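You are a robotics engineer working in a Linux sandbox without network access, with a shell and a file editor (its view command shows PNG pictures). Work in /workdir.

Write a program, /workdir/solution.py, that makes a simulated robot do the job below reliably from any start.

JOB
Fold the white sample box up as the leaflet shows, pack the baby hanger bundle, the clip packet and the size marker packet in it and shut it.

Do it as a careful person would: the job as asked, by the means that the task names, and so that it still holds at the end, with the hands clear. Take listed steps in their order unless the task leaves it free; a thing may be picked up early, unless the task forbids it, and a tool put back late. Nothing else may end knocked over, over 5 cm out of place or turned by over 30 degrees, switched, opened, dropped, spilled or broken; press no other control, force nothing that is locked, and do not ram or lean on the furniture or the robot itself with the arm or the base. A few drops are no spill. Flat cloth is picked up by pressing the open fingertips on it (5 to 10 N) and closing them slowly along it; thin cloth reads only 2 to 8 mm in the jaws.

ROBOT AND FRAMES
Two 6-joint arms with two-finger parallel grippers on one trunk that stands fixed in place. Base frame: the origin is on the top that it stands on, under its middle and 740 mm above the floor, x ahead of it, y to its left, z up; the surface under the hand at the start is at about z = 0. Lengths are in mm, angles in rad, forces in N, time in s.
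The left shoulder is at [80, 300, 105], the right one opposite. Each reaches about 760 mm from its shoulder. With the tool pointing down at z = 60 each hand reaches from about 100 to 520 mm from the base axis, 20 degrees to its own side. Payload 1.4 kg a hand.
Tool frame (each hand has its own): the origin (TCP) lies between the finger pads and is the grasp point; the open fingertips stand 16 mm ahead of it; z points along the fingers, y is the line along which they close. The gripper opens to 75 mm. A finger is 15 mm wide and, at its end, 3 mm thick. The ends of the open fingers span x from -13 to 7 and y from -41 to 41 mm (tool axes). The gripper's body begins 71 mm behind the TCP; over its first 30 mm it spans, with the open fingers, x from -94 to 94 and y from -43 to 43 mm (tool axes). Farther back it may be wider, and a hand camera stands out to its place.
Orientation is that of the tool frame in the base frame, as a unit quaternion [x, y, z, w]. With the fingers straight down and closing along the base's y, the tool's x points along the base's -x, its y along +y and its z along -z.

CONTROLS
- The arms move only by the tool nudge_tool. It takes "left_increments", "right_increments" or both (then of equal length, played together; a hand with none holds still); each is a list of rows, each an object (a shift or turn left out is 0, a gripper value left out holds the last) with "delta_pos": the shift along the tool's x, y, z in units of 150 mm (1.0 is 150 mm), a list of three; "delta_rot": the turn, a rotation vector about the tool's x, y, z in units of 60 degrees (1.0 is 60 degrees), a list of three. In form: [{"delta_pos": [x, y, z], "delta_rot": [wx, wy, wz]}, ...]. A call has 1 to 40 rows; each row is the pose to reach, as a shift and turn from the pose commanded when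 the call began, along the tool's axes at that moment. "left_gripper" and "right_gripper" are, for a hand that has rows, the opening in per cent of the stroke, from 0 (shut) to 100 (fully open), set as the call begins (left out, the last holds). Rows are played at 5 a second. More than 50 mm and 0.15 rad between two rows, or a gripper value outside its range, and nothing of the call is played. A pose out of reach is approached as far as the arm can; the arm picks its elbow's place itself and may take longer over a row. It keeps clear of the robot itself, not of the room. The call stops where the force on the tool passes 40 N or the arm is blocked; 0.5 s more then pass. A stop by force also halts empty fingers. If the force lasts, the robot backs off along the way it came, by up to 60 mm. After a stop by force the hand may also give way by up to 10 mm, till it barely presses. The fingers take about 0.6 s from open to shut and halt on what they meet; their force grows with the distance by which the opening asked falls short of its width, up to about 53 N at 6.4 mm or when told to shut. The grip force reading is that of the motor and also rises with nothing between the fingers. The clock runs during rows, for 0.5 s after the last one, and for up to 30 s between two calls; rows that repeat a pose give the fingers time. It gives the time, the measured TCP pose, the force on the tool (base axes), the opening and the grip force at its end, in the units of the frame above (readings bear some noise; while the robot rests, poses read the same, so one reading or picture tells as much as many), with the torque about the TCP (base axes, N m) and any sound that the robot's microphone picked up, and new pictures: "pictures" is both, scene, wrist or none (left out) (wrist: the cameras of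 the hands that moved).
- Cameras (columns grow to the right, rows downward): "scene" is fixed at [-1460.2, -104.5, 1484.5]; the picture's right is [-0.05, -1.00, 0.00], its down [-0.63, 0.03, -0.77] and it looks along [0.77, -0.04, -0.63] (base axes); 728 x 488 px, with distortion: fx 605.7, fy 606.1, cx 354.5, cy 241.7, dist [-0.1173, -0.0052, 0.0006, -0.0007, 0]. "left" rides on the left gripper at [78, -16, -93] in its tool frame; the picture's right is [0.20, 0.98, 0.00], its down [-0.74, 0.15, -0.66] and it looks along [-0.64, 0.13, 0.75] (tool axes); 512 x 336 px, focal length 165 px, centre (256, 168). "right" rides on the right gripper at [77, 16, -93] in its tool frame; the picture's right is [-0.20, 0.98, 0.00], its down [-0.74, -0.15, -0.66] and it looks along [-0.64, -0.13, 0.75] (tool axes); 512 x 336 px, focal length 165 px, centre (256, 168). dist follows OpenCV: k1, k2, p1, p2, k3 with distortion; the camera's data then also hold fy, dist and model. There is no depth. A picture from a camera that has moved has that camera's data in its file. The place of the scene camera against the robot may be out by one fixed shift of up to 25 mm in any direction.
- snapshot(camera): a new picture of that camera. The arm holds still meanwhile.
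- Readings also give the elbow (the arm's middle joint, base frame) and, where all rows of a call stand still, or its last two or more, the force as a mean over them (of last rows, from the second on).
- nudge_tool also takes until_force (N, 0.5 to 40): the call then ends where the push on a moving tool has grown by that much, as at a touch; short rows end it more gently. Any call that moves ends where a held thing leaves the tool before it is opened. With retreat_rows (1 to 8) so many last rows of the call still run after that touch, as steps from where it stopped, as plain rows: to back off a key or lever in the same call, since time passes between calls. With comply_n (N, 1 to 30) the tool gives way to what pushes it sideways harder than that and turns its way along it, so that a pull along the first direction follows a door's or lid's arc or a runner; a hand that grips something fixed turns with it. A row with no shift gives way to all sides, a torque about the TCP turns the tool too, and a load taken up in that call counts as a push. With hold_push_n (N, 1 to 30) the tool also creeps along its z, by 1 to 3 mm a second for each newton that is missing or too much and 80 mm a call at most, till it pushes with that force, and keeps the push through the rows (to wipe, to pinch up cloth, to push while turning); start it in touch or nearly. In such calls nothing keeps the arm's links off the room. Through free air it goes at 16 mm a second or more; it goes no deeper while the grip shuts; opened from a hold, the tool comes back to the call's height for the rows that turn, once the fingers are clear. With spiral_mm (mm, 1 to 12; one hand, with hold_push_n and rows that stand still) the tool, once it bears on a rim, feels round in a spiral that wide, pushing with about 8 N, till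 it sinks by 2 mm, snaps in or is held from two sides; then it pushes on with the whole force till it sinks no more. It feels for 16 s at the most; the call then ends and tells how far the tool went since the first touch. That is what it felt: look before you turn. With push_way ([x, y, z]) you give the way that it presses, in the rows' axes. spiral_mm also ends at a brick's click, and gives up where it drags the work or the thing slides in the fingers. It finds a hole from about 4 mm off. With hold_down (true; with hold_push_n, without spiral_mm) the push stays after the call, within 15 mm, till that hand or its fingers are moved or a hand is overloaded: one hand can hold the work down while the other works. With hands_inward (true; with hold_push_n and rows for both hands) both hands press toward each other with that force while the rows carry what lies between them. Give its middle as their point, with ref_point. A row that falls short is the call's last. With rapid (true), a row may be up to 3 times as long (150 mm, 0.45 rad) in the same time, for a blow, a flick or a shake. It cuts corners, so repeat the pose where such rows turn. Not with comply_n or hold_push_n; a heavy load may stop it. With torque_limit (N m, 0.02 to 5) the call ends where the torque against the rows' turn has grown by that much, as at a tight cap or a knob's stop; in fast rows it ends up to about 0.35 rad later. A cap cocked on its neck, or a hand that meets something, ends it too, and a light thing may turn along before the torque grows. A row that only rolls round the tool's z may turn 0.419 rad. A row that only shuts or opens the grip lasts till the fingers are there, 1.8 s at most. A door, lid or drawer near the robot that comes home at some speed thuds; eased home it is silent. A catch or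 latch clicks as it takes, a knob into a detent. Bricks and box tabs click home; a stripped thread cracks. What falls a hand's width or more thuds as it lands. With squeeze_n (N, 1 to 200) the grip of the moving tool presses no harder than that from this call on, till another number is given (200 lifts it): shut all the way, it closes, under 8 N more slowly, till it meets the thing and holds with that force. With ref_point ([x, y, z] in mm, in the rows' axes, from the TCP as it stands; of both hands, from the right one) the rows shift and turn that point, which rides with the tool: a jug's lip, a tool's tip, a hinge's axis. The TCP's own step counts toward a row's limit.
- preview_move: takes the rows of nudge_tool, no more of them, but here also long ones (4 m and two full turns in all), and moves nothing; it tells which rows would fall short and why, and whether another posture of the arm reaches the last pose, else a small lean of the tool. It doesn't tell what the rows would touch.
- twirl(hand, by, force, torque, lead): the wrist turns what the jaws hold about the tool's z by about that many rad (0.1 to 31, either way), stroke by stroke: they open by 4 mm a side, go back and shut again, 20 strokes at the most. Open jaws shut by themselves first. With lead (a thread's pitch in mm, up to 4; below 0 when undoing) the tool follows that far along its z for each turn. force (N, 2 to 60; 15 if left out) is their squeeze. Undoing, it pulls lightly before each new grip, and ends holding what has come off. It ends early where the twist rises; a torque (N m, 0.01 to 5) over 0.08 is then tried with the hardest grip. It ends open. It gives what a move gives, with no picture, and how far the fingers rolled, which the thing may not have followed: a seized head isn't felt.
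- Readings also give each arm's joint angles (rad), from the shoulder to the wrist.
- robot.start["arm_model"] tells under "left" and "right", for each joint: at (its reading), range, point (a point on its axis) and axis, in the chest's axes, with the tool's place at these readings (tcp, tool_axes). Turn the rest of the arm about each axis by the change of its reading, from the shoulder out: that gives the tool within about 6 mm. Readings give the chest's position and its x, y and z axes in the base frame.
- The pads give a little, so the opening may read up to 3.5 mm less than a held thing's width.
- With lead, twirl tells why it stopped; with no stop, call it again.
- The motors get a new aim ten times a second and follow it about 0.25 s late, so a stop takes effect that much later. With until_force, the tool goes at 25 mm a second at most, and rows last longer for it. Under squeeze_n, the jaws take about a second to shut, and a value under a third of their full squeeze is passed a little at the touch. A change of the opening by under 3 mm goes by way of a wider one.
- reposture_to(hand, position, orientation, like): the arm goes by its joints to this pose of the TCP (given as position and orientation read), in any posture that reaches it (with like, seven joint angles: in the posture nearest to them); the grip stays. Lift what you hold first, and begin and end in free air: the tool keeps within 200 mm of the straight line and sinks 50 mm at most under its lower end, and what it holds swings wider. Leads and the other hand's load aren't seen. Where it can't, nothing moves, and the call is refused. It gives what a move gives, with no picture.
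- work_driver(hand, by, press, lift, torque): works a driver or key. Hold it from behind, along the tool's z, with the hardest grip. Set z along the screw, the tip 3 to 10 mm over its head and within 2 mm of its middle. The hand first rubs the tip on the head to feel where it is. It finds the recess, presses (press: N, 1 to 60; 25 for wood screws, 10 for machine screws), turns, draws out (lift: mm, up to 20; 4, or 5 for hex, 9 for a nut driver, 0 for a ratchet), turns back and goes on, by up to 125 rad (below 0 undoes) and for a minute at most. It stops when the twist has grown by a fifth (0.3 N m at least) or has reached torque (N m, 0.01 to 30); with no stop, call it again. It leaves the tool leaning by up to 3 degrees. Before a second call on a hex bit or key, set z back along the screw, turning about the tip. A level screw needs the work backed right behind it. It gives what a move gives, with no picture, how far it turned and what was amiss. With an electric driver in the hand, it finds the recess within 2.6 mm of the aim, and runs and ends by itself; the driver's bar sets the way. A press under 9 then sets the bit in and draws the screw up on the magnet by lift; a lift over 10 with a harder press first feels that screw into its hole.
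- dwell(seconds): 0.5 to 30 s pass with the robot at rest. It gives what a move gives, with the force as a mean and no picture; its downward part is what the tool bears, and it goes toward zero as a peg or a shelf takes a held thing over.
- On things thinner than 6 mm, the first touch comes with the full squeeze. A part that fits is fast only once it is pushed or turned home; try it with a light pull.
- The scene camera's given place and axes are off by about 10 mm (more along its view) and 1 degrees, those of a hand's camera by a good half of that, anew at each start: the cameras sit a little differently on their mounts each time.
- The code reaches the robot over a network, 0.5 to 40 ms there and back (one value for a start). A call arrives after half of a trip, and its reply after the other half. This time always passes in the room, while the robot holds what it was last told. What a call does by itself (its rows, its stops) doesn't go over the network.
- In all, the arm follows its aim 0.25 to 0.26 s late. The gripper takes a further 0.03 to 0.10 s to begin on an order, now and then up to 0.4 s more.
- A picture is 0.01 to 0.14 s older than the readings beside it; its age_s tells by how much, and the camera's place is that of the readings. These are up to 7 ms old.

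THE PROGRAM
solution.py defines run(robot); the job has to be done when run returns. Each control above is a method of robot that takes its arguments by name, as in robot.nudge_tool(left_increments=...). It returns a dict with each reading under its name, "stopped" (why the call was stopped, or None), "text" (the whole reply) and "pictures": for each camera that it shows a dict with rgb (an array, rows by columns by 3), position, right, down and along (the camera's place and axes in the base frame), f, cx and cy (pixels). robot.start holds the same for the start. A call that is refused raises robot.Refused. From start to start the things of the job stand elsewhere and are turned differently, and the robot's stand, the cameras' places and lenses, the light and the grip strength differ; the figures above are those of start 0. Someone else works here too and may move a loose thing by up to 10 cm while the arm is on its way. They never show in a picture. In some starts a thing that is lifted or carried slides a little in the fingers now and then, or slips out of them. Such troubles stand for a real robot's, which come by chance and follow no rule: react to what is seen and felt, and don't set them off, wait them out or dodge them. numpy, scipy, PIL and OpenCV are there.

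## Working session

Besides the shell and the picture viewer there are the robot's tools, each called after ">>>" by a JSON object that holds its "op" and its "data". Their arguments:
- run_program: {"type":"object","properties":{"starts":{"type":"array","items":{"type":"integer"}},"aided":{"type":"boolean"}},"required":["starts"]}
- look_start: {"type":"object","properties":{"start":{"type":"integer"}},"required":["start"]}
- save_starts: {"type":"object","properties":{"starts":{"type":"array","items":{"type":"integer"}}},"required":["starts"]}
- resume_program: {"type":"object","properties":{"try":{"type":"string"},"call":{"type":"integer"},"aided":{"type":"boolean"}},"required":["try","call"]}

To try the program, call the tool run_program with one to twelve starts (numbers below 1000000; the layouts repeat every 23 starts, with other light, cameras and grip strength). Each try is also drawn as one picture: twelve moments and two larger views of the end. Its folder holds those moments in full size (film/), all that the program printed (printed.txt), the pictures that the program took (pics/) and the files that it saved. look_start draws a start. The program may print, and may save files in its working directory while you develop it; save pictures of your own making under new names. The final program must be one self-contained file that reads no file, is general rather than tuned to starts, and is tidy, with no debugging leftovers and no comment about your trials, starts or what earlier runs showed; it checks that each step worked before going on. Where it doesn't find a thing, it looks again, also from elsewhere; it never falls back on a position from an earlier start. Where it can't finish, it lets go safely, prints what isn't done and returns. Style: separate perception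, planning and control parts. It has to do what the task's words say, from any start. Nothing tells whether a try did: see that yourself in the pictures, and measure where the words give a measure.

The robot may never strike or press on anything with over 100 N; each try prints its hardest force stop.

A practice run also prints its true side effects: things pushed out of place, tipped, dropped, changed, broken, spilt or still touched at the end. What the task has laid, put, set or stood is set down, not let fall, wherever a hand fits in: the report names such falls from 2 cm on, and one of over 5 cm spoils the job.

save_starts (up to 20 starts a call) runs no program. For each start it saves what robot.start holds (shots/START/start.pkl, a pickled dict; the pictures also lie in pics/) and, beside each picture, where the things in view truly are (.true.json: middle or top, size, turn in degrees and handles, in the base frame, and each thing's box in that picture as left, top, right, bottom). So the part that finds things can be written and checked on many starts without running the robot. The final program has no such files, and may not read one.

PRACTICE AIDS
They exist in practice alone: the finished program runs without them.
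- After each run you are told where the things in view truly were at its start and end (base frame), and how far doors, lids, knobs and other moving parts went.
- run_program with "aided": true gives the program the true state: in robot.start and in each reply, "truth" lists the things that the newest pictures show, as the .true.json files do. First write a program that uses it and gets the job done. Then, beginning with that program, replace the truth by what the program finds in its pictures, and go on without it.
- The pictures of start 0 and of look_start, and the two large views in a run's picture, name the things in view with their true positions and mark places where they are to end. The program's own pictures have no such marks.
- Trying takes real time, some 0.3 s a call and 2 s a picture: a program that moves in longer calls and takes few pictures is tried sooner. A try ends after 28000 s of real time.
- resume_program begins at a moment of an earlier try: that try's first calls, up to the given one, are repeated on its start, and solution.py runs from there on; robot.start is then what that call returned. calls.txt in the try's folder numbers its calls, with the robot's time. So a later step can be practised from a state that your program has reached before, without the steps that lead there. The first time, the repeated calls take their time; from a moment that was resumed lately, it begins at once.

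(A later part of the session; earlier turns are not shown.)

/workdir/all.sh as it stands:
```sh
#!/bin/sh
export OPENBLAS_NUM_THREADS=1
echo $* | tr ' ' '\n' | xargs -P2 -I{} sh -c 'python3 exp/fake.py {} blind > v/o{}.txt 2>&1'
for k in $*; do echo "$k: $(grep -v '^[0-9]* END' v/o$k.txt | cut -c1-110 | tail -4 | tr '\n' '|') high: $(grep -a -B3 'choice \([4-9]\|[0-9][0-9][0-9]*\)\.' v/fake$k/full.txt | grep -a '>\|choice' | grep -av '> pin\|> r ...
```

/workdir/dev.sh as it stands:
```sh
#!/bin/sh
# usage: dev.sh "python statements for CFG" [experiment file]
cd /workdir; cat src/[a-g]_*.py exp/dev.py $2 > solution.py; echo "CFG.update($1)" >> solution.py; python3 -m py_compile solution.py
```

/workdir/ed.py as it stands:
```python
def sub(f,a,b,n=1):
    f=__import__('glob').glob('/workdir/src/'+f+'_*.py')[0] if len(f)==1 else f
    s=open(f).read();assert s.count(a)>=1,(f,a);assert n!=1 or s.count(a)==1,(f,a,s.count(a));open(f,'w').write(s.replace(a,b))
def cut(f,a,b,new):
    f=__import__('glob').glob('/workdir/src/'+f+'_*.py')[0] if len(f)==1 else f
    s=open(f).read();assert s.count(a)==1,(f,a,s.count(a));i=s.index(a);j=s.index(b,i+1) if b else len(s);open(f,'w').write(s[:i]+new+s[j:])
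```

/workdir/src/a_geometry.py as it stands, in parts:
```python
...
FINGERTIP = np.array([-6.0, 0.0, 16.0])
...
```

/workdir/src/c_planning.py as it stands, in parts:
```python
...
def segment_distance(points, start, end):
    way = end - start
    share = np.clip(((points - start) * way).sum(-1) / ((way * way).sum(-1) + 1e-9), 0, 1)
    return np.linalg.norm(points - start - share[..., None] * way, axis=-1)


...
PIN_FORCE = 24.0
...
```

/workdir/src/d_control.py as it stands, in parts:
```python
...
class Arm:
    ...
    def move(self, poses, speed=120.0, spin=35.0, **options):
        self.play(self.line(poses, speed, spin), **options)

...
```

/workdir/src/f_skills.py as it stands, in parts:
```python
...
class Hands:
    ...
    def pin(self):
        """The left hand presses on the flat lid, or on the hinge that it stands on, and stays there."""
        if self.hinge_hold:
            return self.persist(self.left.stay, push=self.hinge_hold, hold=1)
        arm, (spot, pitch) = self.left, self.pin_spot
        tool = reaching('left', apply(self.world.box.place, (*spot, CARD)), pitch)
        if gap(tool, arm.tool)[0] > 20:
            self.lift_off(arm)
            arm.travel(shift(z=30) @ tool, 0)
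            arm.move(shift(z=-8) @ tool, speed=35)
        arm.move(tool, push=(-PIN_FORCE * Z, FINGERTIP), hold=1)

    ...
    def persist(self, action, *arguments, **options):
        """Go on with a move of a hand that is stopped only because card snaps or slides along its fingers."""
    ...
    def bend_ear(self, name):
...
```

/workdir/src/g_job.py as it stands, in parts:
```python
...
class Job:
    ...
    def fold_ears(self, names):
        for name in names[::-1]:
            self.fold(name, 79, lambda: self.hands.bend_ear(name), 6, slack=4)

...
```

```bash
cd /workdir; for p in "62 314 324" "62 505 513" "66 351 360" "66 556 580"; do set -- $p; echo "## $1"; awk -v a=$2 -v b=$3 '$1>=a&&$1<=b' runs/072_start$1/full.txt | grep -av " read " | cut -c1-260; done; for p in "47 810 815" "48 873 879" "60 840 846" "60 864 880"; do set -- $p; echo "## $1"; awk -v a=$2 -v b=$3 '$1>=a&&$1<=b' runs/072_start$1/full.txt | grep -av " read " | cut -c1-200; done
```

```text
## 62
315  > bend_ear right front ear
315    choice 3.0 ((85, 240), 35)
315  > pin
316   l:travel:2089 tip[81 243 33] e[-6 6 1]1d F[4 5 -1] g0.1 
317   l:pin:2361 tip[82 238 10] e[-7 -1 15]2d F[1 1 5] g0.1 (510 -92 53)
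318   l:pin:2362 tip[81 239 10] e[0 0 0]0d F[2 2 3] g0.1 
318 trying again, as a move was stopped in row 6 (left hand): the arm was blocked (hand on something outside); the commanded pose is now the measured one
318  > back_off right
321   r:travel:2089 tip[10 -49 119] e[0 0 2]1d F[1 -5 1] g74.9 
323  > bend_ear right front ear
323    choice 4.5 ((85, 240), 35)
323  > pin
324   l:pin:2362 tip[86 238 7] e[-1 1 4]1d F[1 5 16] g0.1 
324    choice 2.6 EarWay(lean=105, flip=0, askew=0, end=80)
## 62
505   r:bend_ear:2485 tip[105 131 28] e[6 2 -2]1d F[7 -1 0] g2.1 (513 20 53) t2 wt=78 rs=90 rbe=10
506   r:pinch:2321 tip[106 131 28] e[6 2 -2]1d F[6 -1 0] g2.5 (514 20 53) t2
507   !! right hand out of reach, approached as far as the arm can: row 3 (row 3: the arm would meet the other arm; short by 3.0 mm and 0.052 rad)
508   !! right hand out of reach, approached as far as the arm can: row 1 (row 1: the arm would meet the other arm; short by 12.0 mm and 0.0 rad)
509   r:bend_ear:2487 tip[96 130 25] e[0 0 0]0d F[0 1 -1] g2.5 (514 20 53) t1 rbe=23
509 trying again, as a move fell short
509  > back_off right
510   r:back_off:2330 tip[96 129 25] e[0 0 0]0d F[-1 1 -1] g24.0 (514 20 53) rbe=12
511   !! right hand out of reach, approached as far as the arm can: row 4 (row 4: the arm would meet the other arm; short by 11.0 mm and 0.0 rad)
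512   !! right hand out of reach, approached as far as the arm can: row 1 (row 1: the arm would meet the other arm; short by 12.0 mm and 0.0 rad)
513   r:back_off:2332 tip[86 138 69] e[0 0 0]0d F[1 0 1] g23.9  rbe=5
## 66
352  > bend_ear right front ear
352    choice 3.2 ((45, 240), 35)
352  > pin
353   l:travel:2089 tip[47 246 30] e[1 6 -3]1d F[2 2 2] g0.2 
354   l:pin:2361 tip[41 236 11] e[-5 -5 15]2d F[0 -1 6] g0.2 (488 -82 47)
355   l:pin:2362 tip[42 237 11] e[0 0 0]0d F[1 2 3] g0.2 (487 -81 47)
355 trying again, as a move was stopped in row 6 (left hand): the arm was blocked (hand on something outside); the commanded pose is now the measured one
355  > back_off right
358   r:travel:2089 tip[50 -40 171] e[1 1 5]1d F[3 -1 3] g74.7 
360  > bend_ear right front ear
360    choice 3.2 ((85, 240), 25)
360  > pin
## 66
556   r:bend_ear:2484 tip[121 135 31] e[-1 1 1]0d F[0 1 2] g63.5 
557   r:bend_ear:2485 tip[102 136 29] e[5 2 -1]1d F[6 0 -1] g2.2 (525 -20 45) t2 rs=91 rbe=9
558   r:pinch:2321 tip[102 136 29] e[5 2 -2]1d F[6 0 0] g2.2 
559   !! right hand out of reach, approached as far as the arm can: row 3 (row 3: the arm would meet the other arm; short by 6.0 mm and 0.087 rad)
560   !! right hand out of reach, approached as far as the arm can: row 1 (row 1: the arm would meet the other arm; short by 13.0 mm and 0.0 rad)
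561   r:bend_ear:2487 tip[94 135 25] e[0 0 0]0d F[-1 -1 -2] g2.2 (525 -21 45) t1 bw=1 rbe=20
561 trying again, as a move fell short
561  > back_off right
562   r:back_off:2330 tip[94 135 25] e[0 0 0]0d F[-1 1 -2] g23.9 (525 -21 45) rbe=10
563   !! right hand out of reach, approached as far as the arm can: row 4 (row 4: the arm would meet the other arm; short by 17.0 mm and 0.0 rad)
564   !! right hand out of reach, approached as far as the arm can: row 1 (row 1: the arm would meet the other arm; short by 11.0 mm and 0.0 rad)
565   r:back_off:2332 tip[85 143 68] e[0 0 0]0d F[0 0 0] g23.9  rbe=3
568   r:travel:2089 tip[49 36 78] e[-2 0 2]0d F[-3 2 -2] g75.0 
570  > bend_ear right back ear
570    choice 0.6 ((0, 310), 35)
570  > pin
571   l:lift_off:2345 tip[42 342 38] e[-1 -4 -4]0d F[0 0 -2] g0.0 
572   l:travel:2089 tip[-2 307 30] e[-1 -2 -3]1d F[-3 -5 0] g0.0 
573   l:pin:2361 tip[-4 306 11] e[-3 -5 15]3d F[0 1 6] g0.0 (527 -22 45)
574   l:pin:2362 tip[-3 306 11] e[0 0 0]0d F[1 1 2] g0.0 
574 trying again, as a move was stopped in row 6 (left hand): the arm was blocked (hand on something outside); the commanded pose is now the measured one
574  > back_off right
575   r:back_off:2330 tip[51 38 79] e[0 0 0]0d F[0 0 0] g75.0 
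576   r:back_off:2332 tip[57 51 145] e[1 -3 0]1d F[0 0 -2] g75.0 
579   r:travel:2089 tip[37 18 74] e[1 -2 1]1d F[-3 5 -3] g75.0 
## 47
810   r:travel:2089 tip[31 638 79] e[-6 0 -1]2d F[-5 -6 -3] g33.9 
812    check baby hanger bundle (-10 198 -177) err(3.9 -1.0 1.0)
813   r:transfer:2710 tip[29 638 8] e[0 0 0]0d F[0 0 2] g33.9 
813 trying again, as a move was stopped in row 8 (right hand): the force on the tool passed its limit at 40 N (the readings are from after the stop); the commanded pose is now the measured one
813  > back_off right
814   r:back_off:2330 tip[28 629 9] e[-2 -9 1]2d F[-2 -1 -2] g56.1 
815   r:back_off:2332 tip[43 632 80] e[4 -2 4]1d F[-2 0 -3] g56.1 
815  > back_off left
815  > rest left
815  > transfer right baby hanger bundle 
815    choice 3.7 (Style(along=0, lean=-12, flip=0), 0)
## 48
874    check clip packet (121 409 60) err(-3.9 -1.2 1.9)
875   r:transfer:2710 tip[266 601 11] e[2 5 8]2d F[-10 -6 -1] g74.7 
876   r:transfer:2711 tip[265 600 11] e[1 5 8]1d F[-3 -1 1] g45.7 
877   r:transfer:2718 tip[264 600 75] e[0 0 0]0d F[1 0 0] g19.6 
877 trying again, as a move was stopped in row 5 (right hand): the held thing left the tool; the commanded pose is now the measured one
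877  > back_off right
878   r:back_off:2330 tip[264 599 75] e[0 0 0]0d F[-4 -1 0] g41.9 
879   r:back_off:2332 tip[244 586 128] e[5 1 -7]0d F[0 1 -3] g41.9 
879  > back_off left
879  > rest left
879  > transfer right clip packet 
879    choice 5.2 (Style(along=-26, lean=-25, flip=0), 1)
## 60
840   l:travel:2089 tip[181 631 79] e[2 -2 -2]0d F[-3 4 -2] g34.1 
842    check baby hanger bundle (52 261 -58) err(-4.7 1.3 2.0)
843   l:transfer:2710 tip[184 637 16] e[1 -1 13]0d F[-1 -2 17] g33.9 
844   l:transfer:2711 tip[197 636 16] e[13 -2 13]4d F[1 -2 17] g0.0 
844 trying again, as the baby hanger bundle is not in the hand
844  > back_off right
844  > back_off left
845   l:back_off:2330 tip[189 636 15] e[5 -2 13]2d F[-2 -2 16] g22.0 
846   l:back_off:2332 tip[188 636 72] e[4 -2 -1]2d F[0 0 -2] g22.0 
846  > rest right
846  > transfer left baby hanger bundle  
846    choice 2.3 (Style(along=0, lean=12, flip=0), 1)
## 60
864   l:transfer:2711 tip[238 613 9] e[0 -1 6]1d F[-1 4 12] g6.7 
865   l:transfer:2718 tip[237 615 77] e[-2 0 -4]1d F[0 1 -4] g6.7 
866   l:travel:2089 tip[-137 432 75] e[-8 1 -6]1d F[1 8 -4] g6.7 
867   !! left hand out of reach, approached as far as the arm can: row 7 (row 7: the arm would meet the robot's body; short by 10.0 mm and 0.017 rad)
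868   l:transfer:2724 tip[-132 434 14] e[0 0 0]0d F[0 0 0] g6.7 
868 trying again, as a move fell short
868  > back_off right
868  > back_off left
869   l:back_off:2330 tip[-131 433 14] e[1 -1 0]0d F[-1 -5 1] g28.4 
870   l:back_off:2332 tip[-124 428 22] e[3 -3 0]1d F[0 4 -1] g28.4 
870  > rest left
871   l:lift_off:2345 tip[-124 426 56] e[2 -5 -1]1d F[1 3 -2] g28.4 
872   l:travel:2089 tip[337 749 126] e[2 1 1]1d F[0 0 2] g75.0 
872  > transfer right baby hanger bundle 
872    choice 0.7 (Style(along=0, lean=-12, flip=0), 0)
874   r:travel:2089 tip[-131 423 82] e[-2 -8 1]3d F[2 0 1] g34.4 
876    check baby hanger bundle (133 -30 -180) err(2.2 -2.1 0.4)
877   !! right hand out of reach, approached as far as the arm can: row 7 (row 7: the arm would meet the robot's body; short by 3.0 mm and 0.0 rad)
878   r:transfer:2710 tip[-131 429 6] e[0 0 0]0d F[-2 -1 -1] g34.4 
878 trying again, as a move fell short
878  > back_off right
879   r:back_off:2330 tip[-127 437 7] e[4 7 1]2d F[0 1 -1] g56.7 
880   r:back_off:2332 tip[-119 429 77] e[3 4 2]2d F[-1 1 -2] g56.5 
880  > back_off left
880  > rest left
880  > transfer right baby hanger bundle 
880    choice 0.8 (Style(along=0, lean=0, flip=0), 0)
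```

```bash
cd /workdir; grep -n "^def parking_places" -A24 src/c_planning.py; sed -n 1,21p src/c_planning.py | tail -16; for f in runs/072_*; do grep -a "l:pin:2362" $f/full.txt | awk '{print $5}' | tr -d ']' | tr '\n' ' '; echo -n " | "; done
```

```text
909:def parking_places(world, sights, name, boxes, centre, packing_box):
910-    """For each turn of a thing the best spots, and their costs: on bare table, clear of the other things and of the
911-    given boxes, each with its margin, and such that it can be packed from there."""
912-    cells = np.moveaxis(np.mgrid[-36:37, -36:37, 0:1], 0, -1).reshape(73, 73, 3)
913-    points = (centre[:3, 3] + 10 * cells + Z).reshape(-1, 3)
914-    room = np.min([world.ground_room(points[:, None], [name]) - 25, leaflet_distance(points, world.leaflet) - 50]
915-                  + [sphere_distance(points, base_spheres(hand)) - 80 for hand in HANDS]
916-                  + [box_distance(points, box) - margin for box, margin in boxes], 0)
917-    tight, unseen = np.maximum(0, 15 - room) / 5, 1 - table_share(sights, points[:, None] - Z)
918-    middles, spots = np.flatnonzero(np.abs(cells).max(-1) <= 25), []
919-    for yaw in range(0, 360, 30):
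920-        outline = apply(turn(Z, yaw), outline_points(ITEMS[name].shape))
921-        under = middles[:, None] + np.unique(np.round(outline / 10).astype(int) @ (73, 1, 0))
922-        grips, base = (points[middles] + apply(turn(Z, yaw), ITEMS[name].grip_y * Y))[:, :2], ARM_BASE['right'][:2]
923-        costs = (np.linalg.norm(points[middles] - centre[:3, 3], axis=1) / 100 + tight[under].max(1) + 4 * unseen[under].mean(1)
924-                 + np.maximum(0, np.linalg.norm(grips - base, axis=1) - 440) ** 2 / 300
925-                 + np.maximum(0, 150 - segment_distance(np.zeros(2), base, grips)) / 15)
926-        for _ in range(2):
927-            place = flat_pose(*points[middles[costs.argmin()], :2], yaw)
928-            spots.append((place, costs.min() + min(packing_cost(world, name, place, packing_box), 2 * POOR) / 3))
929-            costs[np.linalg.norm(points[middles] - place[:3, 3], axis=1) < 35] = np.inf
930-    places, costs = zip(*spots)
931-    return places, np.array(costs) - min(costs)
932-
933-

# Spheres (x, y, z, radius) round the gripper and round one finger, in tool axes.
BODY_SPHERES = np.array([(x, y, -88, 19) for x in (-76, -45, -14) for y in (-25, 25)]
                        + [(x, y, -77, 7) for x in (-88, -66, -44, -22, 0) for y in (-37, 37)]
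                        + [(-45, 0, -115, 35), (-45, 0, -145, 35), (30, 0, -108, 20), (58, 0, -104, 20)], float)
CAMERA_SPHERE = {'left': (80, -16, -100, 24), 'right': (80, 16, -100, 24)}
FINGER_SPHERES = np.array([(2, 3, -15, 4), (-16, 3, -15, 4), (-34, 3, -15, 4), (-2, 8, -40, 8), (-28, 8, -40, 8),
                           (-54, 8, -40, 8), (-5, 12, -60, 12), (-38, 12, -60, 12), (-72, 12, -60, 12)], float)
POLE_SPHERES = np.array([(0, 0, 10, 55), (0, 0, 60, 40)] + [(-0.3 * z, 0, z, 32) for z in range(100, 600, 40)], float)
BASE_RADIUS, SHOULDER_RADIUS = 42.0, 95.0
ARM_MARGIN = np.array([0, 0, 0, 20.0])
JOINT_LEVERS = np.array([400.0, 380.0, 330.0, 200.0, 160.0, 90.0])
# The middle four joints of postures with the hand drawn in: low, half up and high.
DRAWN_IN = np.radians([(-8, 110, 78, 0), (-25, 100, 80, 0), (-35, 85, 75, 0)])


7 7 6 6 5  | 6 5  | 7 5 4 5 6 6 5 11 6 6 8  |  | 7 6 6 5  | 6 6 5 4 9 10 5 7  | 6 3 5  | 7 6 5 5 7  | 10 7 7 7 10 10 7 11 10 7 3 0  | 6 5 4 2 2 7  | 6 5 5 7  | 11 6 6 4 8 6 10 4 11 3  | 
```

```bash
cd /workdir; python3 - <<'E'
from ed import *
sub('c','''                 + np.maximum(0, 150 - segment_distance(np.zeros(2), base, grips)) / 15)''','''                 + np.maximum(0, 150 - segment_distance(np.zeros(2), base, grips)) / 15
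                 + np.maximum(0, 175 - np.linalg.norm(grips, axis=1)) / 20)''')
sub('f','''        arm.move(tool, push=(-PIN_FORCE * Z, FINGERTIP), hold=1)''','''        self.persist(arm.move, tool, push=(-PIN_FORCE * Z, FINGERTIP), hold=1)''')
sub('g','self.hands.bend_ear(name), 6, slack=4)','self.hands.bend_ear(name), 8, slack=4)')
E
./dev.sh "last=12"; ./all.sh 1 12 2>&1 | tail -3 | cut -c1-200; cp -r src bak/src73
```

```text
1: 514 sim 952 real 47 cpu 45 mem 125| high: 
12: 513 sim 941 real 48 cpu 49 mem 120| high: 
```

>>> {"op": "run_program", "data": {"starts": [69,71,73,75,76,78,79,81,82,84,86,90], "aided": true}}

```text
start 69: the program ran to its end; ended at 1846 s after 1054 calls; force stops 0; side effects: none; picture: runs/073_start69/film.png
truly, at the start (base frame, mm): white sample box middle [243.0, -441.0, 2.0], turned 54.0 degrees; baby hanger bundle middle [149.0, 102.0, 8.0], turned 105.0 degrees; white sample box inside top [242.0, -440.0, 3.0], turned 54.0 degrees; clip packet middle [509.0, 78.0, 9.0], turned -92.0 degrees; size marker packet middle [502.0, -578.0, 9.0], turned -163.0 degrees; white sample box left front ear middle [257.0, -624.0, 2.0], turned to -0.0 degrees (shut 90.0, open 0.0); white sample box left side middle [161.0, -556.0, 2.0], turned to 0.0 degrees (shut 90.0, open 0.0); white sample box left back ear middle [66.0, -487.0, 2.0], turned to 0.0 degrees (shut 90.0, open 0.0); white sample box front wall middle [341.0, -512.0, 2.0], turned to -0.0 degrees (shut 90.0, open 0.0); white sample box wall top middle [368.0, -531.0, 2.0], turned to -0.0 degrees (shut 90.0, open 0.0); white sample box inner wall middle [394.0, -549.0, 2.0], turned to -0.0 degrees (shut 90.0, open 0.0); white sample box back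 wall middle [145.0, -371.0, 2.0], turned to -0.0 degrees (shut 90.0, open 0.0); white sample box left lid wing middle [-27.0, -407.0, 2.0], turned to 0.0 degrees (shut 90.0, open 0.0); white sample box right front ear middle [421.0, -396.0, 2.0], turned to -0.0 degrees (shut 90.0, open 0.0); white sample box right side middle [325.0, -327.0, 2.0], turned to 0.0 degrees (shut 90.0, open 0.0); white sample box lid middle [51.0, -304.0, 2.0], turned to 0.0 degrees (shut 90.0, open 0.0)
truly, at the end (base frame, mm): white sample box middle [287.0, -324.0, 2.0], turned 20.0 degrees; white sample box inside top [286.0, -323.0, 3.0], turned 20.0 degrees; clip packet middle [350.0, -331.0, 12.0], turned 107.0 degrees; size marker packet middle [237.0, -367.0, 12.0], turned 110.0 degrees; white sample box left side middle [182.0, -363.0, 31.0], turned to 89.4 degrees (shut 90.0, open 0.0); white sample box left lid wing middle [186.0, -358.0, 39.0], turned to 90.8 degrees (shut 90.0, open 0.0); white sample box wall top middle [318.0, -407.0, 60.0], turned to 81.4 degrees (shut 90.0, open 0.0); white sample box lid flap middle [315.0, -400.0, 39.0], turned to 88.7 degrees (shut 90.0, open 0.0); white sample box front wall middle [319.0, -410.0, 31.0], turned to 89.6 degrees (shut 90.0, open 0.0); white sample box inner wall middle [316.0, -404.0, 32.0], turned to 97.8 degrees (shut 90.0, open 0.0); white sample box lid middle [285.0, -318.0, 61.0], turned to 91.0 degrees (shut 90.0, open 0.0); white sample box back wall middle [255.0, -237.0, 31.0], turned to 87.7 degrees (shut 90.0, open 0.0); white sample box right side middle [392.0, -286.0, 31.0], turned to 89.4 degrees (shut 90.0, open 0.0)
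truly, parts that move: white sample box left front ear turns from 90 (shut) to 0 (open) degrees: -0 at the start, -27.8 to 151 on the way, 89.6 at the end; white sample box left side turns from 90 (shut) to 0 (open) degrees: 0 at the start, 0 to 148.1 on the way, 89.4 at the end; white sample box left back ear turns from 90 (shut) to 0 (open) degrees: 0 at the start, -28.1 to 151.3 on the way, 89.5 at the end; white sample box front wall turns from 90 (shut) to 0 (open) degrees: -0 at the start, -0.4 to 90.6 on the way, 89.6 at the end; white sample box wall top turns from 90 (shut) to 0 (open) degrees: -0 at the start, -1 to 88.9 on the way, 81.4 at the end; white sample box inner wall turns from 90 (shut) to 0 (open) degrees: -0 at the start, -0.1 to 142.4 on the way, 97.8 at the end; white sample box back wall turns from 90 (shut) to 0 (open) degrees: -0 at the start, -5.3 to 90.5 on the way, 87.7 at the end; white sample box left lid wing turns from 90 (shut) to 0 (open) degrees: 0 at the start, 0 to 160.1 on the way, 90.8 at the end
1054 END {'lfe': 90, 'ls': 89, 'lbe': 90, 'fw': 90, 'wt': 81, 'iw': 98, 'bw': 88, 'llw': 91, 'rfe': 90, 'rs': 89, 'l': 91, 'rbe': 
1054 sim 1846 real 2303 cpu 169 mem 262

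start 71: the program ran to its end; ended at 1676 s after 953 calls; force stops 1, the hardest at 40 N; side effects: none; picture: runs/073_start71/film.png
truly, at the start (base frame, mm): white sample box middle [309.0, -381.0, 2.0], turned 74.0 degrees; baby hanger bundle middle [231.0, 64.0, 8.0], turned 11.0 degrees; white sample box inside top [308.0, -381.0, 3.0], turned 74.0 degrees; clip packet middle [361.0, 214.0, 9.0], turned -122.0 degrees; size marker packet middle [611.0, -510.0, 9.0], turned -92.0 degrees; white sample box right front ear middle [460.0, -277.0, 2.0], turned to -0.0 degrees (shut 90.0, open 0.0); white sample box right side middle [347.0, -245.0, 2.0], turned to 0.0 degrees (shut 90.0, open 0.0); white sample box front wall middle [426.0, -413.0, 2.0], turned to -0.0 degrees (shut 90.0, open 0.0); white sample box wall top middle [457.0, -422.0, 2.0], turned to -0.0 degrees (shut 90.0, open 0.0); white sample box inner wall middle [487.0, -431.0, 2.0], turned to -0.0 degrees (shut 90.0, open 0.0); leaflet middle [586.0, -162.0, 133.0], turned -52.0 degrees; white sample box back wall middle [193.0, -349.0, 2.0], turned to -0.0 degrees (shut 90.0, open 0.0); white sample box left front ear middle [385.0, -548.0, 2.0], turned to -0.0 degrees (shut 90.0, open 0.0); white sample box left side middle [271.0, -516.0, 2.0], turned to 0.0 degrees (shut 90.0, open 0.0); white sample box right lid wing middle [113.0, -192.0, 2.0], turned to 0.0 degrees (shut 90.0, open 0.0); white sample box left back ear middle [158.0, -485.0, 2.0], turned to 0.0 degrees (shut 90.0, open 0.0)
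truly, at the end (base frame, mm): white sample box middle [316.0, -287.0, 2.0], turned 26.0 degrees; baby hanger bundle middle [308.0, -269.0, 11.0], turned 26.0 degrees; white sample box left front ear middle [282.0, -402.0, 31.0], turned to 89.6 degrees (shut 90.0, open 0.0); white sample box left side middle [216.0, -336.0, 31.0], turned to 89.6 degrees (shut 90.0, open 0.0); white sample box left lid wing middle [219.0, -331.0, 37.0], turned to 91.0 degrees (shut 90.0, open 0.0); white sample box wall top middle [355.0, -366.0, 60.0], turned to 85.6 degrees (shut 90.0, open 0.0); white sample box front wall middle [357.0, -369.0, 31.0], turned to 89.5 degrees (shut 90.0, open 0.0); white sample box lid flap middle [352.0, -359.0, 36.0], turned to 87.8 degrees (shut 90.0, open 0.0); white sample box inner wall middle [354.0, -363.0, 32.0], turned to 93.7 degrees (shut 90.0, open 0.0); white sample box lid middle [313.0, -280.0, 60.0], turned to 92.0 degrees (shut 90.0, open 0.0); white sample box back wall middle [276.0, -204.0, 31.0], turned to 87.8 degrees (shut 90.0, open 0.0); white sample box right front ear middle [429.0, -330.0, 31.0], turned to 89.6 degrees (shut 90.0, open 0.0); white sample box right lid wing middle [411.0, -237.0, 37.0], turned to 90.1 degrees (shut 90.0, open 0.0); white sample box right side middle [417.0, -238.0, 31.0], turned to 89.6 degrees (shut 90.0, open 0.0); white sample box right back ear middle [351.0, -171.0, 31.0], turned to 89.5 degrees (shut 90.0, open 0.0)
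truly, parts that move: white sample box right front ear turns from 90 (shut) to 0 (open) degrees: -0 at the start, -31.6 to 151.9 on the way, 89.6 at the end; white sample box right side turns from 90 (shut) to 0 (open) degrees: 0 at the start, 0 to 149 on the way, 89.6 at the end; white sample box front wall turns from 90 (shut) to 0 (open) degrees: -0 at the start, -0.2 to 90.5 on the way, 89.5 at the end; white sample box wall top turns from 90 (shut) to 0 (open) degrees: -0 at the start, -0.7 to 88.5 on the way, 85.6 at the end; white sample box inner wall turns from 90 (shut) to 0 (open) degrees: -0 at the start, -0 to 126.9 on the way, 93.7 at the end; white sample box back wall turns from 90 (shut) to 0 (open) degrees: -0 at the start, -2.5 to 90.5 on the way, 87.8 at the end; white sample box left front ear turns from 90 (shut) to 0 (open) degrees: -0 at the start, -27.8 to 148.8 on the way, 89.6 at the end; white sample box left side turns from 90 (shut) to 0 (open) degrees: 0 at the start, 0 to 147.8 on the way, 89.6 at the end
548 trying again, as the right hand cannot reach where it is needed
953 END {'rfe': 90, 'rs': 90, 'fw': 90, 'wt': 86, 'iw': 94, 'bw': 88, 'lfe': 90, 'ls': 90, 'rlw': 90, 'lbe': 90, 'l': 92, 't': 88,
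953 sim 1676 real 2097 cpu 155 mem 263

start 73: the program ran to its end; ended at 1587 s after 1021 calls; force stops 0; side effects: none; picture: runs/073_start73/film.png
truly, at the start (base frame, mm): white sample box middle [302.0, -429.0, 2.0], turned 65.0 degrees; baby hanger bundle middle [265.0, 208.0, 8.0], turned 139.0 degrees; white sample box inside top [301.0, -429.0, 3.0], turned 65.0 degrees; clip packet middle [496.0, 152.0, 9.0], turned 27.0 degrees; size marker packet middle [603.0, -385.0, 9.0], turned -46.0 degrees; white sample box left side middle [242.0, -557.0, 2.0], turned to 0.0 degrees (shut 90.0, open 0.0); white sample box left back ear middle [136.0, -506.0, 2.0], turned to 0.0 degrees (shut 90.0, open 0.0); white sample box left front ear middle [349.0, -607.0, 2.0], turned to -0.0 degrees (shut 90.0, open 0.0); white sample box left lid wing middle [30.0, -444.0, 2.0], turned to 0.0 degrees (shut 90.0, open 0.0); white sample box back wall middle [193.0, -378.0, 2.0], turned to -0.0 degrees (shut 90.0, open 0.0); white sample box front wall middle [412.0, -481.0, 2.0], turned to -0.0 degrees (shut 90.0, open 0.0); white sample box wall top middle [441.0, -495.0, 2.0], turned to -0.0 degrees (shut 90.0, open 0.0); white sample box inner wall middle [470.0, -508.0, 2.0], turned to -0.0 degrees (shut 90.0, open 0.0); white sample box lid middle [89.0, -328.0, 2.0], turned to -0.0 degrees (shut 90.0, open 0.0); white sample box right side middle [362.0, -302.0, 2.0], turned to 0.0 degrees (shut 90.0, open 0.0); leaflet middle [469.0, -95.0, 133.0], turned -45.0 degrees
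truly, at the end (base frame, mm): white sample box middle [451.0, -546.0, 2.0], turned 50.0 degrees; baby hanger bundle middle [265.0, 208.0, 8.0], turned 139.0 degrees; white sample box inside top [449.0, -545.0, 3.0], turned 50.0 degrees; clip packet middle [496.0, 152.0, 9.0], turned 27.0 degrees; size marker packet middle [207.0, 73.0, 9.0], turned 31.0 degrees; white sample box back wall middle [358.0, -468.0, 2.0], turned to -0.0 degrees (shut 90.0, open 0.0); white sample box left back ear middle [328.0, -551.0, 31.0], turned to 85.1 degrees (shut 90.0, open 0.0); white sample box right back ear middle [435.0, -424.0, 31.0], turned to 84.6 degrees (shut 90.0, open 0.0); white sample box lid middle [270.0, -394.0, 2.0], turned to 0.0 degrees (shut 90.0, open 0.0); white sample box right lid wing middle [336.0, -310.0, 24.0], turned to 90.1 degrees (shut 90.0, open 0.0); white sample box left lid wing middle [184.0, -491.0, 2.0], turned to 0.5 degrees (shut 90.0, open 0.0); white sample box left side middle [379.0, -632.0, 31.0], turned to 88.8 degrees (shut 90.0, open 0.0); white sample box right side middle [523.0, -460.0, 31.0], turned to 88.6 degrees (shut 90.0, open 0.0); white sample box lid flap middle [185.0, -322.0, 2.0], turned to 0.4 degrees (shut 90.0, open 0.0); white sample box wall top middle [519.0, -603.0, 60.0], turned to 77.3 degrees (shut 90.0, open 0.0); white sample box inner wall middle [516.0, -600.0, 33.0], turned to 101.8 degrees (shut 90.0, open 0.0)
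truly, parts that move: white sample box left side turns from 90 (shut) to 0 (open) degrees: 0 at the start, 0 to 148 on the way, 88.8 at the end; white sample box left back ear turns from 90 (shut) to 0 (open) degrees: 0 at the start, -27.8 to 151.1 on the way, 85.1 at the end; white sample box left front ear turns from 90 (shut) to 0 (open) degrees: -0 at the start, -27.8 to 151.5 on the way, 89.6 at the end; white sample box left lid wing turns from 90 (shut) to 0 (open) degrees: 0 at the start, 0 to 0.5 on the way, 0.5 at the end; white sample box back wall turns from 90 (shut) to 0 (open) degrees: -0 at the start, -6 to 3.9 on the way, -0 at the end; white sample box front wall turns from 90 (shut) to 0 (open) degrees: -0 at the start, -0.2 to 90.5 on the way, 89.6 at the end; white sample box wall top turns from 90 (shut) to 0 (open) degrees: -0 at the start, -0.7 to 82.2 on the way, 77.3 at the end; white sample box inner wall turns from 90 (shut) to 0 (open) degrees: -0 at the start, -0 to 127.3 on the way, 101.8 at the end
1021 FAIL step 8 Failure('6 tries did not do it') [('fold_wings', 2969), ('lift', 2912), ('fold', 2857), ('until', 2849)]
1021 sim 1586 real 2018 cpu 125 mem 243

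start 75: the program ran to its end; ended at 1839 s after 1017 calls; force stops 0; side effects: none; picture: runs/073_start75/film.png
truly, at the start (base frame, mm): white sample box middle [251.0, -350.0, 2.0], turned -144.0 degrees; baby hanger bundle middle [182.0, 35.0, 8.0], turned 66.0 degrees; clip packet middle [315.0, 169.0, 9.0], turned -73.0 degrees; size marker packet middle [654.0, -411.0, 9.0], turned 5.0 degrees; white sample box left side middle [364.0, -266.0, 2.0], turned to 0.0 degrees (shut 90.0, open 0.0); white sample box left back ear middle [434.0, -361.0, 2.0], turned to 0.0 degrees (shut 90.0, open 0.0); white sample box left front ear middle [295.0, -172.0, 2.0], turned to -0.0 degrees (shut 90.0, open 0.0); leaflet middle [481.0, -101.0, 133.0], turned -44.0 degrees; white sample box back wall middle [323.0, -447.0, 2.0], turned to -0.0 degrees (shut 90.0, open 0.0); white sample box left lid wing middle [498.0, -466.0, 2.0], turned to 0.0 degrees (shut 90.0, open 0.0); white sample box front wall middle [180.0, -252.0, 2.0], turned to -0.0 degrees (shut 90.0, open 0.0); white sample box lid middle [391.0, -540.0, 2.0], turned to 0.0 degrees (shut 90.0, open 0.0); white sample box wall top middle [160.0, -226.0, 2.0], turned to -0.0 degrees (shut 90.0, open 0.0); white sample box inner wall middle [141.0, -201.0, 2.0], turned to -0.0 degrees (shut 90.0, open 0.0); white sample box right side middle [138.0, -433.0, 2.0], turned to 0.0 degrees (shut 90.0, open 0.0); white sample box right back ear middle [208.0, -528.0, 2.0], turned to 0.0 degrees (shut 90.0, open 0.0)
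truly, at the end (base frame, mm): white sample box inside top [298.0, -306.0, 3.0], turned 25.0 degrees; clip packet middle [362.0, -309.0, 12.0], turned 115.0 degrees; white sample box left side middle [198.0, -356.0, 31.0], turned to 89.6 degrees (shut 90.0, open 0.0); white sample box wall top middle [337.0, -388.0, 61.0], turned to 73.8 degrees (shut 90.0, open 0.0); white sample box lid flap middle [333.0, -380.0, 36.0], turned to 87.9 degrees (shut 90.0, open 0.0); white sample box inner wall middle [335.0, -385.0, 33.0], turned to 105.2 degrees (shut 90.0, open 0.0); white sample box lid middle [296.0, -302.0, 60.0], turned to 91.9 degrees (shut 90.0, open 0.0); white sample box back wall middle [259.0, -224.0, 31.0], turned to 87.8 degrees (shut 90.0, open 0.0); white sample box right side middle [400.0, -260.0, 31.0], turned to 89.6 degrees (shut 90.0, open 0.0)
truly, parts that move: white sample box left side turns from 90 (shut) to 0 (open) degrees: 0 at the start, 0 to 147.6 on the way, 89.6 at the end; white sample box left back ear turns from 90 (shut) to 0 (open) degrees: 0 at the start, -27.8 to 151.4 on the way, 89.5 at the end; white sample box left front ear turns from 90 (shut) to 0 (open) degrees: -0 at the start, -27.8 to 149.1 on the way, 89.6 at the end; white sample box back wall turns from 90 (shut) to 0 (open) degrees: -0 at the start, -5.4 to 90.5 on the way, 87.8 at the end; white sample box left lid wing turns from 90 (shut) to 0 (open) degrees: 0 at the start, 0 to 161.2 on the way, 93 at the end; white sample box front wall turns from 90 (shut) to 0 (open) degrees: -0 at the start, -0.3 to 90.5 on the way, 89.7 at the end; white sample box lid turns from 90 (shut) to 0 (open) degrees: 0 at the start, -1.1 to 92.7 on the way, 91.9 at the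 end; white sample box wall top turns from 90 (shut) to 0 (open) degrees: -0 at the start, -1.2 to 80.7 on the way, 73.8 at the end
882 trying again, as the clip packet is not in the hand
1017 END {'ls': 90, 'lbe': 90, 'lfe': 90, 'bw': 88, 'llw': 93, 'fw': 90, 'l': 92, 'wt': 74, 'iw': 105, 'rs': 90, 'rbe': 90, 'rfe':
1017 sim 1839 real 2305 cpu 179 mem 264

start 76: the program ran to its end; ended at 754 s after 442 calls; force stops 0; side effects: samples lid is still touched; picture: runs/073_start76/film.png
truly, at the start (base frame, mm): white sample box middle [316.0, -428.0, 2.0], turned 57.0 degrees; baby hanger bundle middle [148.0, 103.0, 8.0], turned -14.0 degrees; clip packet middle [451.0, 177.0, 9.0], turned -97.0 degrees; size marker packet middle [534.0, -635.0, 9.0], turned 42.0 degrees; white sample box left back ear middle [141.0, -481.0, 2.0], turned to 0.0 degrees (shut 90.0, open 0.0); white sample box left side middle [239.0, -546.0, 2.0], turned to 0.0 degrees (shut 90.0, open 0.0); white sample box back wall middle [215.0, -362.0, 2.0], turned to -0.0 degrees (shut 90.0, open 0.0); white sample box left lid wing middle [44.0, -406.0, 2.0], turned to 0.0 degrees (shut 90.0, open 0.0); white sample box left front ear middle [338.0, -610.0, 2.0], turned to -0.0 degrees (shut 90.0, open 0.0); white sample box lid middle [118.0, -299.0, 2.0], turned to 0.0 degrees (shut 90.0, open 0.0); white sample box front wall middle [417.0, -494.0, 2.0], turned to -0.0 degrees (shut 90.0, open 0.0); white sample box wall top middle [444.0, -512.0, 2.0], turned to -0.0 degrees (shut 90.0, open 0.0); white sample box right back ear middle [294.0, -246.0, 2.0], turned to 0.0 degrees (shut 90.0, open 0.0); white sample box inner wall middle [471.0, -529.0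, 2.0], turned to -0.0 degrees (shut 90.0, open 0.0); white sample box right side middle [393.0, -310.0, 2.0], turned to 0.0 degrees (shut 90.0, open 0.0); white sample box lid flap middle [25.0, -238.0, 2.0], turned to 0.0 degrees (shut 90.0, open 0.0)
truly, at the end (base frame, mm): white sample box middle [341.0, -435.0, 2.0], turned 55.0 degrees; baby hanger bundle middle [148.0, 103.0, 8.0], turned -14.0 degrees; white sample box inside top [340.0, -434.0, 3.0], turned 55.0 degrees; size marker packet middle [534.0, -635.0, 9.0], turned 42.0 degrees; white sample box right lid wing middle [221.0, -190.0, 2.0], turned to 1.3 degrees (shut 90.0, open 0.0); white sample box lid middle [148.0, -298.0, 2.0], turned to 0.0 degrees (shut 90.0, open 0.0); white sample box right back ear middle [317.0, -268.0, 29.0], turned to -14.8 degrees (shut 90.0, open 0.0); white sample box lid flap middle [58.0, -234.0, 2.0], turned to 0.6 degrees (shut 90.0, open 0.0); white sample box right side middle [408.0, -341.0, 30.0], turned to 82.9 degrees (shut 90.0, open 0.0); white sample box inner wall middle [447.0, -511.0, 72.0], turned to 66.0 degrees (shut 90.0, open 0.0); white sample box back wall middle [243.0, -365.0, 2.0], turned to -0.0 degrees (shut 90.0, open 0.0); white sample box right front ear middle [466.0, -418.0, 34.0], turned to 82.7 degrees (shut 90.0, open 0.0); white sample box front wall middle [433.0, -501.0, 21.0], turned to 41.7 degrees (shut 90.0, open 0.0); white sample box wall top middle [453.0, -515.0, 43.0], turned to 1.3 degrees (shut 90.0, open 0.0); white sample box left side middle [274.0, -530.0, 30.0], turned to 80.4 degrees (shut 90.0, open 0.0); white sample box left front ear middle [365.0, -560.0, 35.0], turned to 82.3 degrees (shut 90.0, open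 0.0)
truly, parts that move: white sample box left back ear turns from 90 (shut) to 0 (open) degrees: 0 at the start, -27.8 to 0.1 on the way, -12.4 at the end; white sample box left side turns from 90 (shut) to 0 (open) degrees: 0 at the start, 0 to 148 on the way, 80.4 at the end; white sample box back wall turns from 90 (shut) to 0 (open) degrees: -0 at the start, -4.6 to 0.3 on the way, -0 at the end; white sample box left lid wing turns from 90 (shut) to 0 (open) degrees: 0 at the start, 0 to 0.1 on the way, 0.1 at the end; white sample box left front ear turns from 90 (shut) to 0 (open) degrees: -0 at the start, -27.8 to 141.2 on the way, 82.3 at the end; white sample box lid turns from 90 (shut) to 0 (open) degrees: 0 at the start, -0.1 to 5.3 on the way, 0 at the end; white sample box front wall turns from 90 (shut) to 0 (open) degrees: -0 at the start, -0.4 to 80.3 on the way, 41.7 at the end; white sample box wall top turns from 90 (shut) to 0 (open) degrees: -0 at the start, -0.4 to 11.3 on the way, 1.3 at the end
432 trying again, as the right hand cannot reach where it is needed
437 trying again, as the right hand cannot reach where it is needed
442 FAIL step 6 Failure('6 tries did not do it') [('lock_front', 2957), ('until', 2849)]
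442 sim 754 real 942 cpu 85 mem 243

start 78: the program ran to its end; ended at 1746 s after 1011 calls; force stops 1, the hardest at 40 N; side effects: none; picture: runs/073_start78/film.png
truly, at the start (base frame, mm): white sample box middle [299.0, -267.0, 2.0], turned 37.0 degrees; baby hanger bundle middle [115.0, 161.0, 8.0], turned -147.0 degrees; clip packet middle [369.0, 235.0, 9.0], turned -100.0 degrees; size marker packet middle [620.0, -313.0, 9.0], turned -112.0 degrees; white sample box front wall middle [371.0, -364.0, 2.0], turned to -0.0 degrees (shut 90.0, open 0.0); white sample box right front ear middle [482.0, -277.0, 2.0], turned to -0.0 degrees (shut 90.0, open 0.0); white sample box wall top middle [390.0, -390.0, 2.0], turned to -0.0 degrees (shut 90.0, open 0.0); white sample box right side middle [412.0, -183.0, 2.0], turned to 0.0 degrees (shut 90.0, open 0.0); white sample box inner wall middle [409.0, -415.0, 2.0], turned to -0.0 degrees (shut 90.0, open 0.0); white sample box left front ear middle [256.0, -445.0, 2.0], turned to -0.0 degrees (shut 90.0, open 0.0); white sample box back wall middle [227.0, -170.0, 2.0], turned to -0.0 degrees (shut 90.0, open 0.0); white sample box right back ear middle [342.0, -88.0, 2.0], turned to 0.0 degrees (shut 90.0, open 0.0); white sample box left side middle [186.0, -350.0, 2.0], turned to 0.0 degrees (shut 90.0, open 0.0); leaflet middle [510.0, -26.0, 133.0], turned -45.0 degrees; white sample box left back ear middle [116.0, -256.0, 2.0], turned to 0.0 degrees (shut 90.0, open 0.0); white sample box right lid wing middle [260.0, 3.0, 2.0], turned to 0.0 degrees (shut 90.0, open 0.0)
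truly, at the end (base frame, mm): white sample box inside top [303.0, -304.0, 3.0], turned 26.0 degrees; clip packet middle [362.0, -304.0, 12.0], turned 116.0 degrees; size marker packet middle [264.0, -352.0, 12.0], turned -63.0 degrees; white sample box left side middle [203.0, -354.0, 31.0], turned to 89.5 degrees (shut 90.0, open 0.0); white sample box left lid wing middle [206.0, -348.0, 36.0], turned to 91.6 degrees (shut 90.0, open 0.0); white sample box wall top middle [342.0, -385.0, 61.0], turned to 73.9 degrees (shut 90.0, open 0.0); white sample box front wall middle [343.0, -388.0, 31.0], turned to 89.7 degrees (shut 90.0, open 0.0); white sample box inner wall middle [340.0, -382.0, 33.0], turned to 105.1 degrees (shut 90.0, open 0.0); white sample box lid flap middle [338.0, -378.0, 33.0], turned to 87.2 degrees (shut 90.0, open 0.0); white sample box lid middle [300.0, -299.0, 59.0], turned to 92.6 degrees (shut 90.0, open 0.0); white sample box back wall middle [263.0, -222.0, 31.0], turned to 87.8 degrees (shut 90.0, open 0.0); white sample box right side middle [404.0, -257.0, 31.0], turned to 89.5 degrees (shut 90.0, open 0.0); leaflet middle [510.0, -26.0, 133.0], turned -45.0 degrees
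truly, parts that move: white sample box front wall turns from 90 (shut) to 0 (open) degrees: -0 at the start, -0.2 to 90.5 on the way, 89.7 at the end; white sample box right front ear turns from 90 (shut) to 0 (open) degrees: -0 at the start, -29.9 to 147.8 on the way, 89.6 at the end; white sample box wall top turns from 90 (shut) to 0 (open) degrees: -0 at the start, -1 to 80.3 on the way, 73.9 at the end; white sample box right side turns from 90 (shut) to 0 (open) degrees: 0 at the start, 0 to 148.6 on the way, 89.5 at the end; white sample box inner wall turns from 90 (shut) to 0 (open) degrees: -0 at the start, -0.1 to 126.3 on the way, 105.1 at the end; white sample box left front ear turns from 90 (shut) to 0 (open) degrees: -0 at the start, -26.8 to 147.5 on the way, 89.6 at the end; white sample box back wall turns from 90 (shut) to 0 (open) degrees: -0 at the start, -4.7 to 90.5 on the way, 87.8 at the end; white sample box right back ear turns from 90 (shut) to 0 (open) degrees: 0 at the start, -30.3 to 152.4 on the way, 89.5 at the end
538 trying again, as the box is not where it was
916 trying again, as the box is not where it was
1011 END {'fw': 90, 'rfe': 90, 'wt': 74, 'rs': 90, 'iw': 105, 'lfe': 90, 'bw': 88, 'rbe': 90, 'ls': 90, 'lbe': 90, 'rlw': 89, 'l':
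1011 sim 1746 real 2233 cpu 162 mem 265

start 79: the program ran to its end; ended at 1936 s after 1096 calls; force stops 2, the hardest at 40 N; side effects: none; picture: runs/073_start79/film.png
truly, at the start (base frame, mm): white sample box middle [252.0, -427.0, 2.0], turned 31.0 degrees; baby hanger bundle middle [244.0, 160.0, 8.0], turned 177.0 degrees; white sample box inside top [251.0, -426.0, 3.0], turned 31.0 degrees; clip packet middle [584.0, 19.0, 9.0], turned -81.0 degrees; size marker packet middle [509.0, -701.0, 9.0], turned 96.0 degrees; white sample box left front ear middle [193.0, -601.0, 2.0], turned to -0.0 degrees (shut 90.0, open 0.0); white sample box left side middle [132.0, -500.0, 2.0], turned to 0.0 degrees (shut 90.0, open 0.0); white sample box front wall middle [315.0, -531.0, 2.0], turned to -0.0 degrees (shut 90.0, open 0.0); white sample box wall top middle [331.0, -558.0, 2.0], turned to -0.0 degrees (shut 90.0, open 0.0); white sample box inner wall middle [348.0, -586.0, 2.0], turned to -0.0 degrees (shut 90.0, open 0.0); white sample box left back ear middle [71.0, -399.0, 2.0], turned to 0.0 degrees (shut 90.0, open 0.0); white sample box right front ear middle [433.0, -455.0, 2.0], turned to -0.0 degrees (shut 90.0, open 0.0); white sample box back wall middle [190.0, -324.0, 2.0], turned to -0.0 degrees (shut 90.0, open 0.0); white sample box right side middle [373.0, -355.0, 2.0], turned to 0.0 degrees (shut 90.0, open 0.0); white sample box left lid wing middle [17.0, -289.0, 2.0], turned to 0.0 degrees (shut 90.0, open 0.0); white sample box right back ear middle [312.0, -254.0, 2.0], turned to 0.0 degrees (shut 90.0, open 0.0)
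truly, at the end (base frame, mm): white sample box inside top [303.0, -325.0, 3.0], turned 25.0 degrees; clip packet middle [365.0, -327.0, 12.0], turned 115.0 degrees; size marker packet middle [261.0, -376.0, 12.0], turned 114.0 degrees; white sample box left side middle [202.0, -373.0, 31.0], turned to 89.6 degrees (shut 90.0, open 0.0); white sample box left lid wing middle [205.0, -368.0, 36.0], turned to 88.9 degrees (shut 90.0, open 0.0); white sample box wall top middle [341.0, -407.0, 60.0], turned to 79.1 degrees (shut 90.0, open 0.0); white sample box front wall middle [342.0, -410.0, 31.0], turned to 89.6 degrees (shut 90.0, open 0.0); white sample box lid flap middle [337.0, -399.0, 33.0], turned to 87.2 degrees (shut 90.0, open 0.0); white sample box lid middle [301.0, -320.0, 59.0], turned to 92.7 degrees (shut 90.0, open 0.0); white sample box back wall middle [265.0, -242.0, 31.0], turned to 87.8 degrees (shut 90.0, open 0.0); white sample box right lid wing middle [399.0, -279.0, 36.0], turned to 93.3 degrees (shut 90.0, open 0.0); white sample box right side middle [405.0, -280.0, 31.0], turned to 89.6 degrees (shut 90.0, open 0.0)
truly, parts that move: white sample box left front ear turns from 90 (shut) to 0 (open) degrees: -0 at the start, -26.1 to 149.4 on the way, 89.6 at the end; white sample box left side turns from 90 (shut) to 0 (open) degrees: 0 at the start, 0 to 147 on the way, 89.6 at the end; white sample box front wall turns from 90 (shut) to 0 (open) degrees: -0 at the start, -0.4 to 90.5 on the way, 89.6 at the end; white sample box wall top turns from 90 (shut) to 0 (open) degrees: -0 at the start, -0.8 to 81.5 on the way, 79.1 at the end; white sample box inner wall turns from 90 (shut) to 0 (open) degrees: -0 at the start, -0 to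 128.6 on the way, 100 at the end; white sample box left back ear turns from 90 (shut) to 0 (open) degrees: 0 at the start, -26.4 to 151.2 on the way, 89.5 at the end; white sample box right front ear turns from 90 (shut) to 0 (open) degrees: -0 at the start, -33.9 to 143.9 on the way, 89.6 at the end; white sample box back wall turns from 90 (shut) to 0 (open) degrees: -0 at the start, -4.6 to 90.5 on the way, 87.8 at the end
836   !! right hand out of reach, approached as far as the arm can: row 1 (row 1: the arm would meet the robot's body; short by 11
837 trying again, as a move fell short
1096 END {'lfe': 90, 'ls': 90, 'fw': 90, 'wt': 79, 'iw': 100, 'lbe': 90, 'rfe': 90, 'bw': 88, 'rs': 90, 'llw': 89, 'rbe': 90, 'l':
1096 sim 1936 real 2367 cpu 186 mem 335

start 81: the program ran to its end; ended at 1719 s after 995 calls; force stops 1, the hardest at 40 N; side effects: none; picture: runs/073_start81/film.png
truly, at the start (base frame, mm): white sample box middle [320.0, -315.0, 2.0], turned 53.0 degrees; baby hanger bundle middle [210.0, 102.0, 8.0], turned 49.0 degrees; white sample box inside top [319.0, -314.0, 3.0], turned 53.0 degrees; clip packet middle [310.0, 314.0, 9.0], turned -21.0 degrees; size marker packet middle [537.0, -549.0, 9.0], turned -139.0 degrees; white sample box right side middle [405.0, -203.0, 2.0], turned to 0.0 degrees (shut 90.0, open 0.0); white sample box front wall middle [417.0, -388.0, 2.0], turned to -0.0 degrees (shut 90.0, open 0.0); white sample box right front ear middle [499.0, -274.0, 2.0], turned to -0.0 degrees (shut 90.0, open 0.0); white sample box wall top middle [443.0, -408.0, 2.0], turned to -0.0 degrees (shut 90.0, open 0.0); white sample box inner wall middle [468.0, -427.0, 2.0], turned to -0.0 degrees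 (shut 90.0, open 0.0); white sample box back wall middle [224.0, -242.0, 2.0], turned to -0.0 degrees (shut 90.0, open 0.0); white sample box right back ear middle [311.0, -132.0, 2.0], turned to 0.0 degrees (shut 90.0, open 0.0); leaflet middle [572.0, -137.0, 133.0], turned -34.0 degrees; white sample box left side middle [236.0, -427.0, 2.0], turned to 0.0 degrees (shut 90.0, open 0.0); white sample box left front ear middle [330.0, -498.0, 2.0], turned to -0.0 degrees (shut 90.0, open 0.0); white sample box left back ear middle [142.0, -356.0, 2.0], turned to 0.0 degrees (shut 90.0, open 0.0)
truly, at the end (base frame, mm): white sample box middle [315.0, -318.0, 2.0], turned 22.0 degrees; white sample box inside top [315.0, -317.0, 3.0], turned 22.0 degrees; clip packet middle [376.0, -321.0, 12.0], turned -68.0 degrees; size marker packet middle [271.0, -359.0, 12.0], turned 112.0 degrees; white sample box left side middle [212.0, -360.0, 31.0], turned to 89.6 degrees (shut 90.0, open 0.0); white sample box wall top middle [348.0, -400.0, 60.0], turned to 79.3 degrees (shut 90.0, open 0.0); white sample box front wall middle [350.0, -403.0, 31.0], turned to 89.6 degrees (shut 90.0, open 0.0); white sample box inner wall middle [347.0, -397.0, 32.0], turned to 99.9 degrees (shut 90.0, open 0.0); white sample box lid flap middle [345.0, -392.0, 31.0], turned to 86.4 degrees (shut 90.0, open 0.0); white sample box lid middle [313.0, -311.0, 57.0], turned to 93.4 degrees (shut 90.0, open 0.0); white sample box back wall middle [281.0, -232.0, 31.0], turned to 87.9 degrees (shut 90.0, open 0.0); white sample box right lid wing middle [414.0, -274.0, 35.0], turned to 88.3 degrees (shut 90.0, open 0.0); white sample box right side middle [419.0, -276.0, 31.0], turned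 to 89.6 degrees (shut 90.0, open 0.0)
truly, parts that move: white sample box right side turns from 90 (shut) to 0 (open) degrees: 0 at the start, 0 to 149 on the way, 89.6 at the end; white sample box front wall turns from 90 (shut) to 0 (open) degrees: -0 at the start, -0.4 to 90.5 on the way, 89.6 at the end; white sample box right front ear turns from 90 (shut) to 0 (open) degrees: -0 at the start, -31.4 to 151.5 on the way, 89.6 at the end; white sample box wall top turns from 90 (shut) to 0 (open) degrees: -0 at the start, -1.9 to 81.8 on the way, 79.3 at the end; white sample box inner wall turns from 90 (shut) to 0 (open) degrees: -0 at the start, -0.1 to 125.5 on the way, 99.9 at the end; white sample box back wall turns from 90 (shut) to 0 (open) degrees: -0 at the start, -3.2 to 90.4 on the way, 87.9 at the end; white sample box right back ear turns from 90 (shut) to 0 (open) degrees: 0 at the start, -31.8 to 152 on the way, 89.5 at the end; white sample box left side turns from 90 (shut) to 0 (open) degrees: 0 at the start, 0 to 147.5 on the way, 89.6 at the end
379 trying again, as a move was stopped in row 2 (right hand): the force on the tool passed its limit at 40 N (the readings are fr
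995 END {'rs': 90, 'fw': 90, 'rfe': 90, 'wt': 79, 'iw': 100, 'bw': 88, 'rbe': 90, 'ls': 90, 'lfe': 90, 'lbe': 90, 'rlw': 88, 'l': 
995 sim 1719 real 2119 cpu 151 mem 263

start 82: the program ran to its end; ended at 1750 s after 1018 calls; force stops 1, the hardest at 56 N; side effects: none; picture: runs/073_start82/film.png
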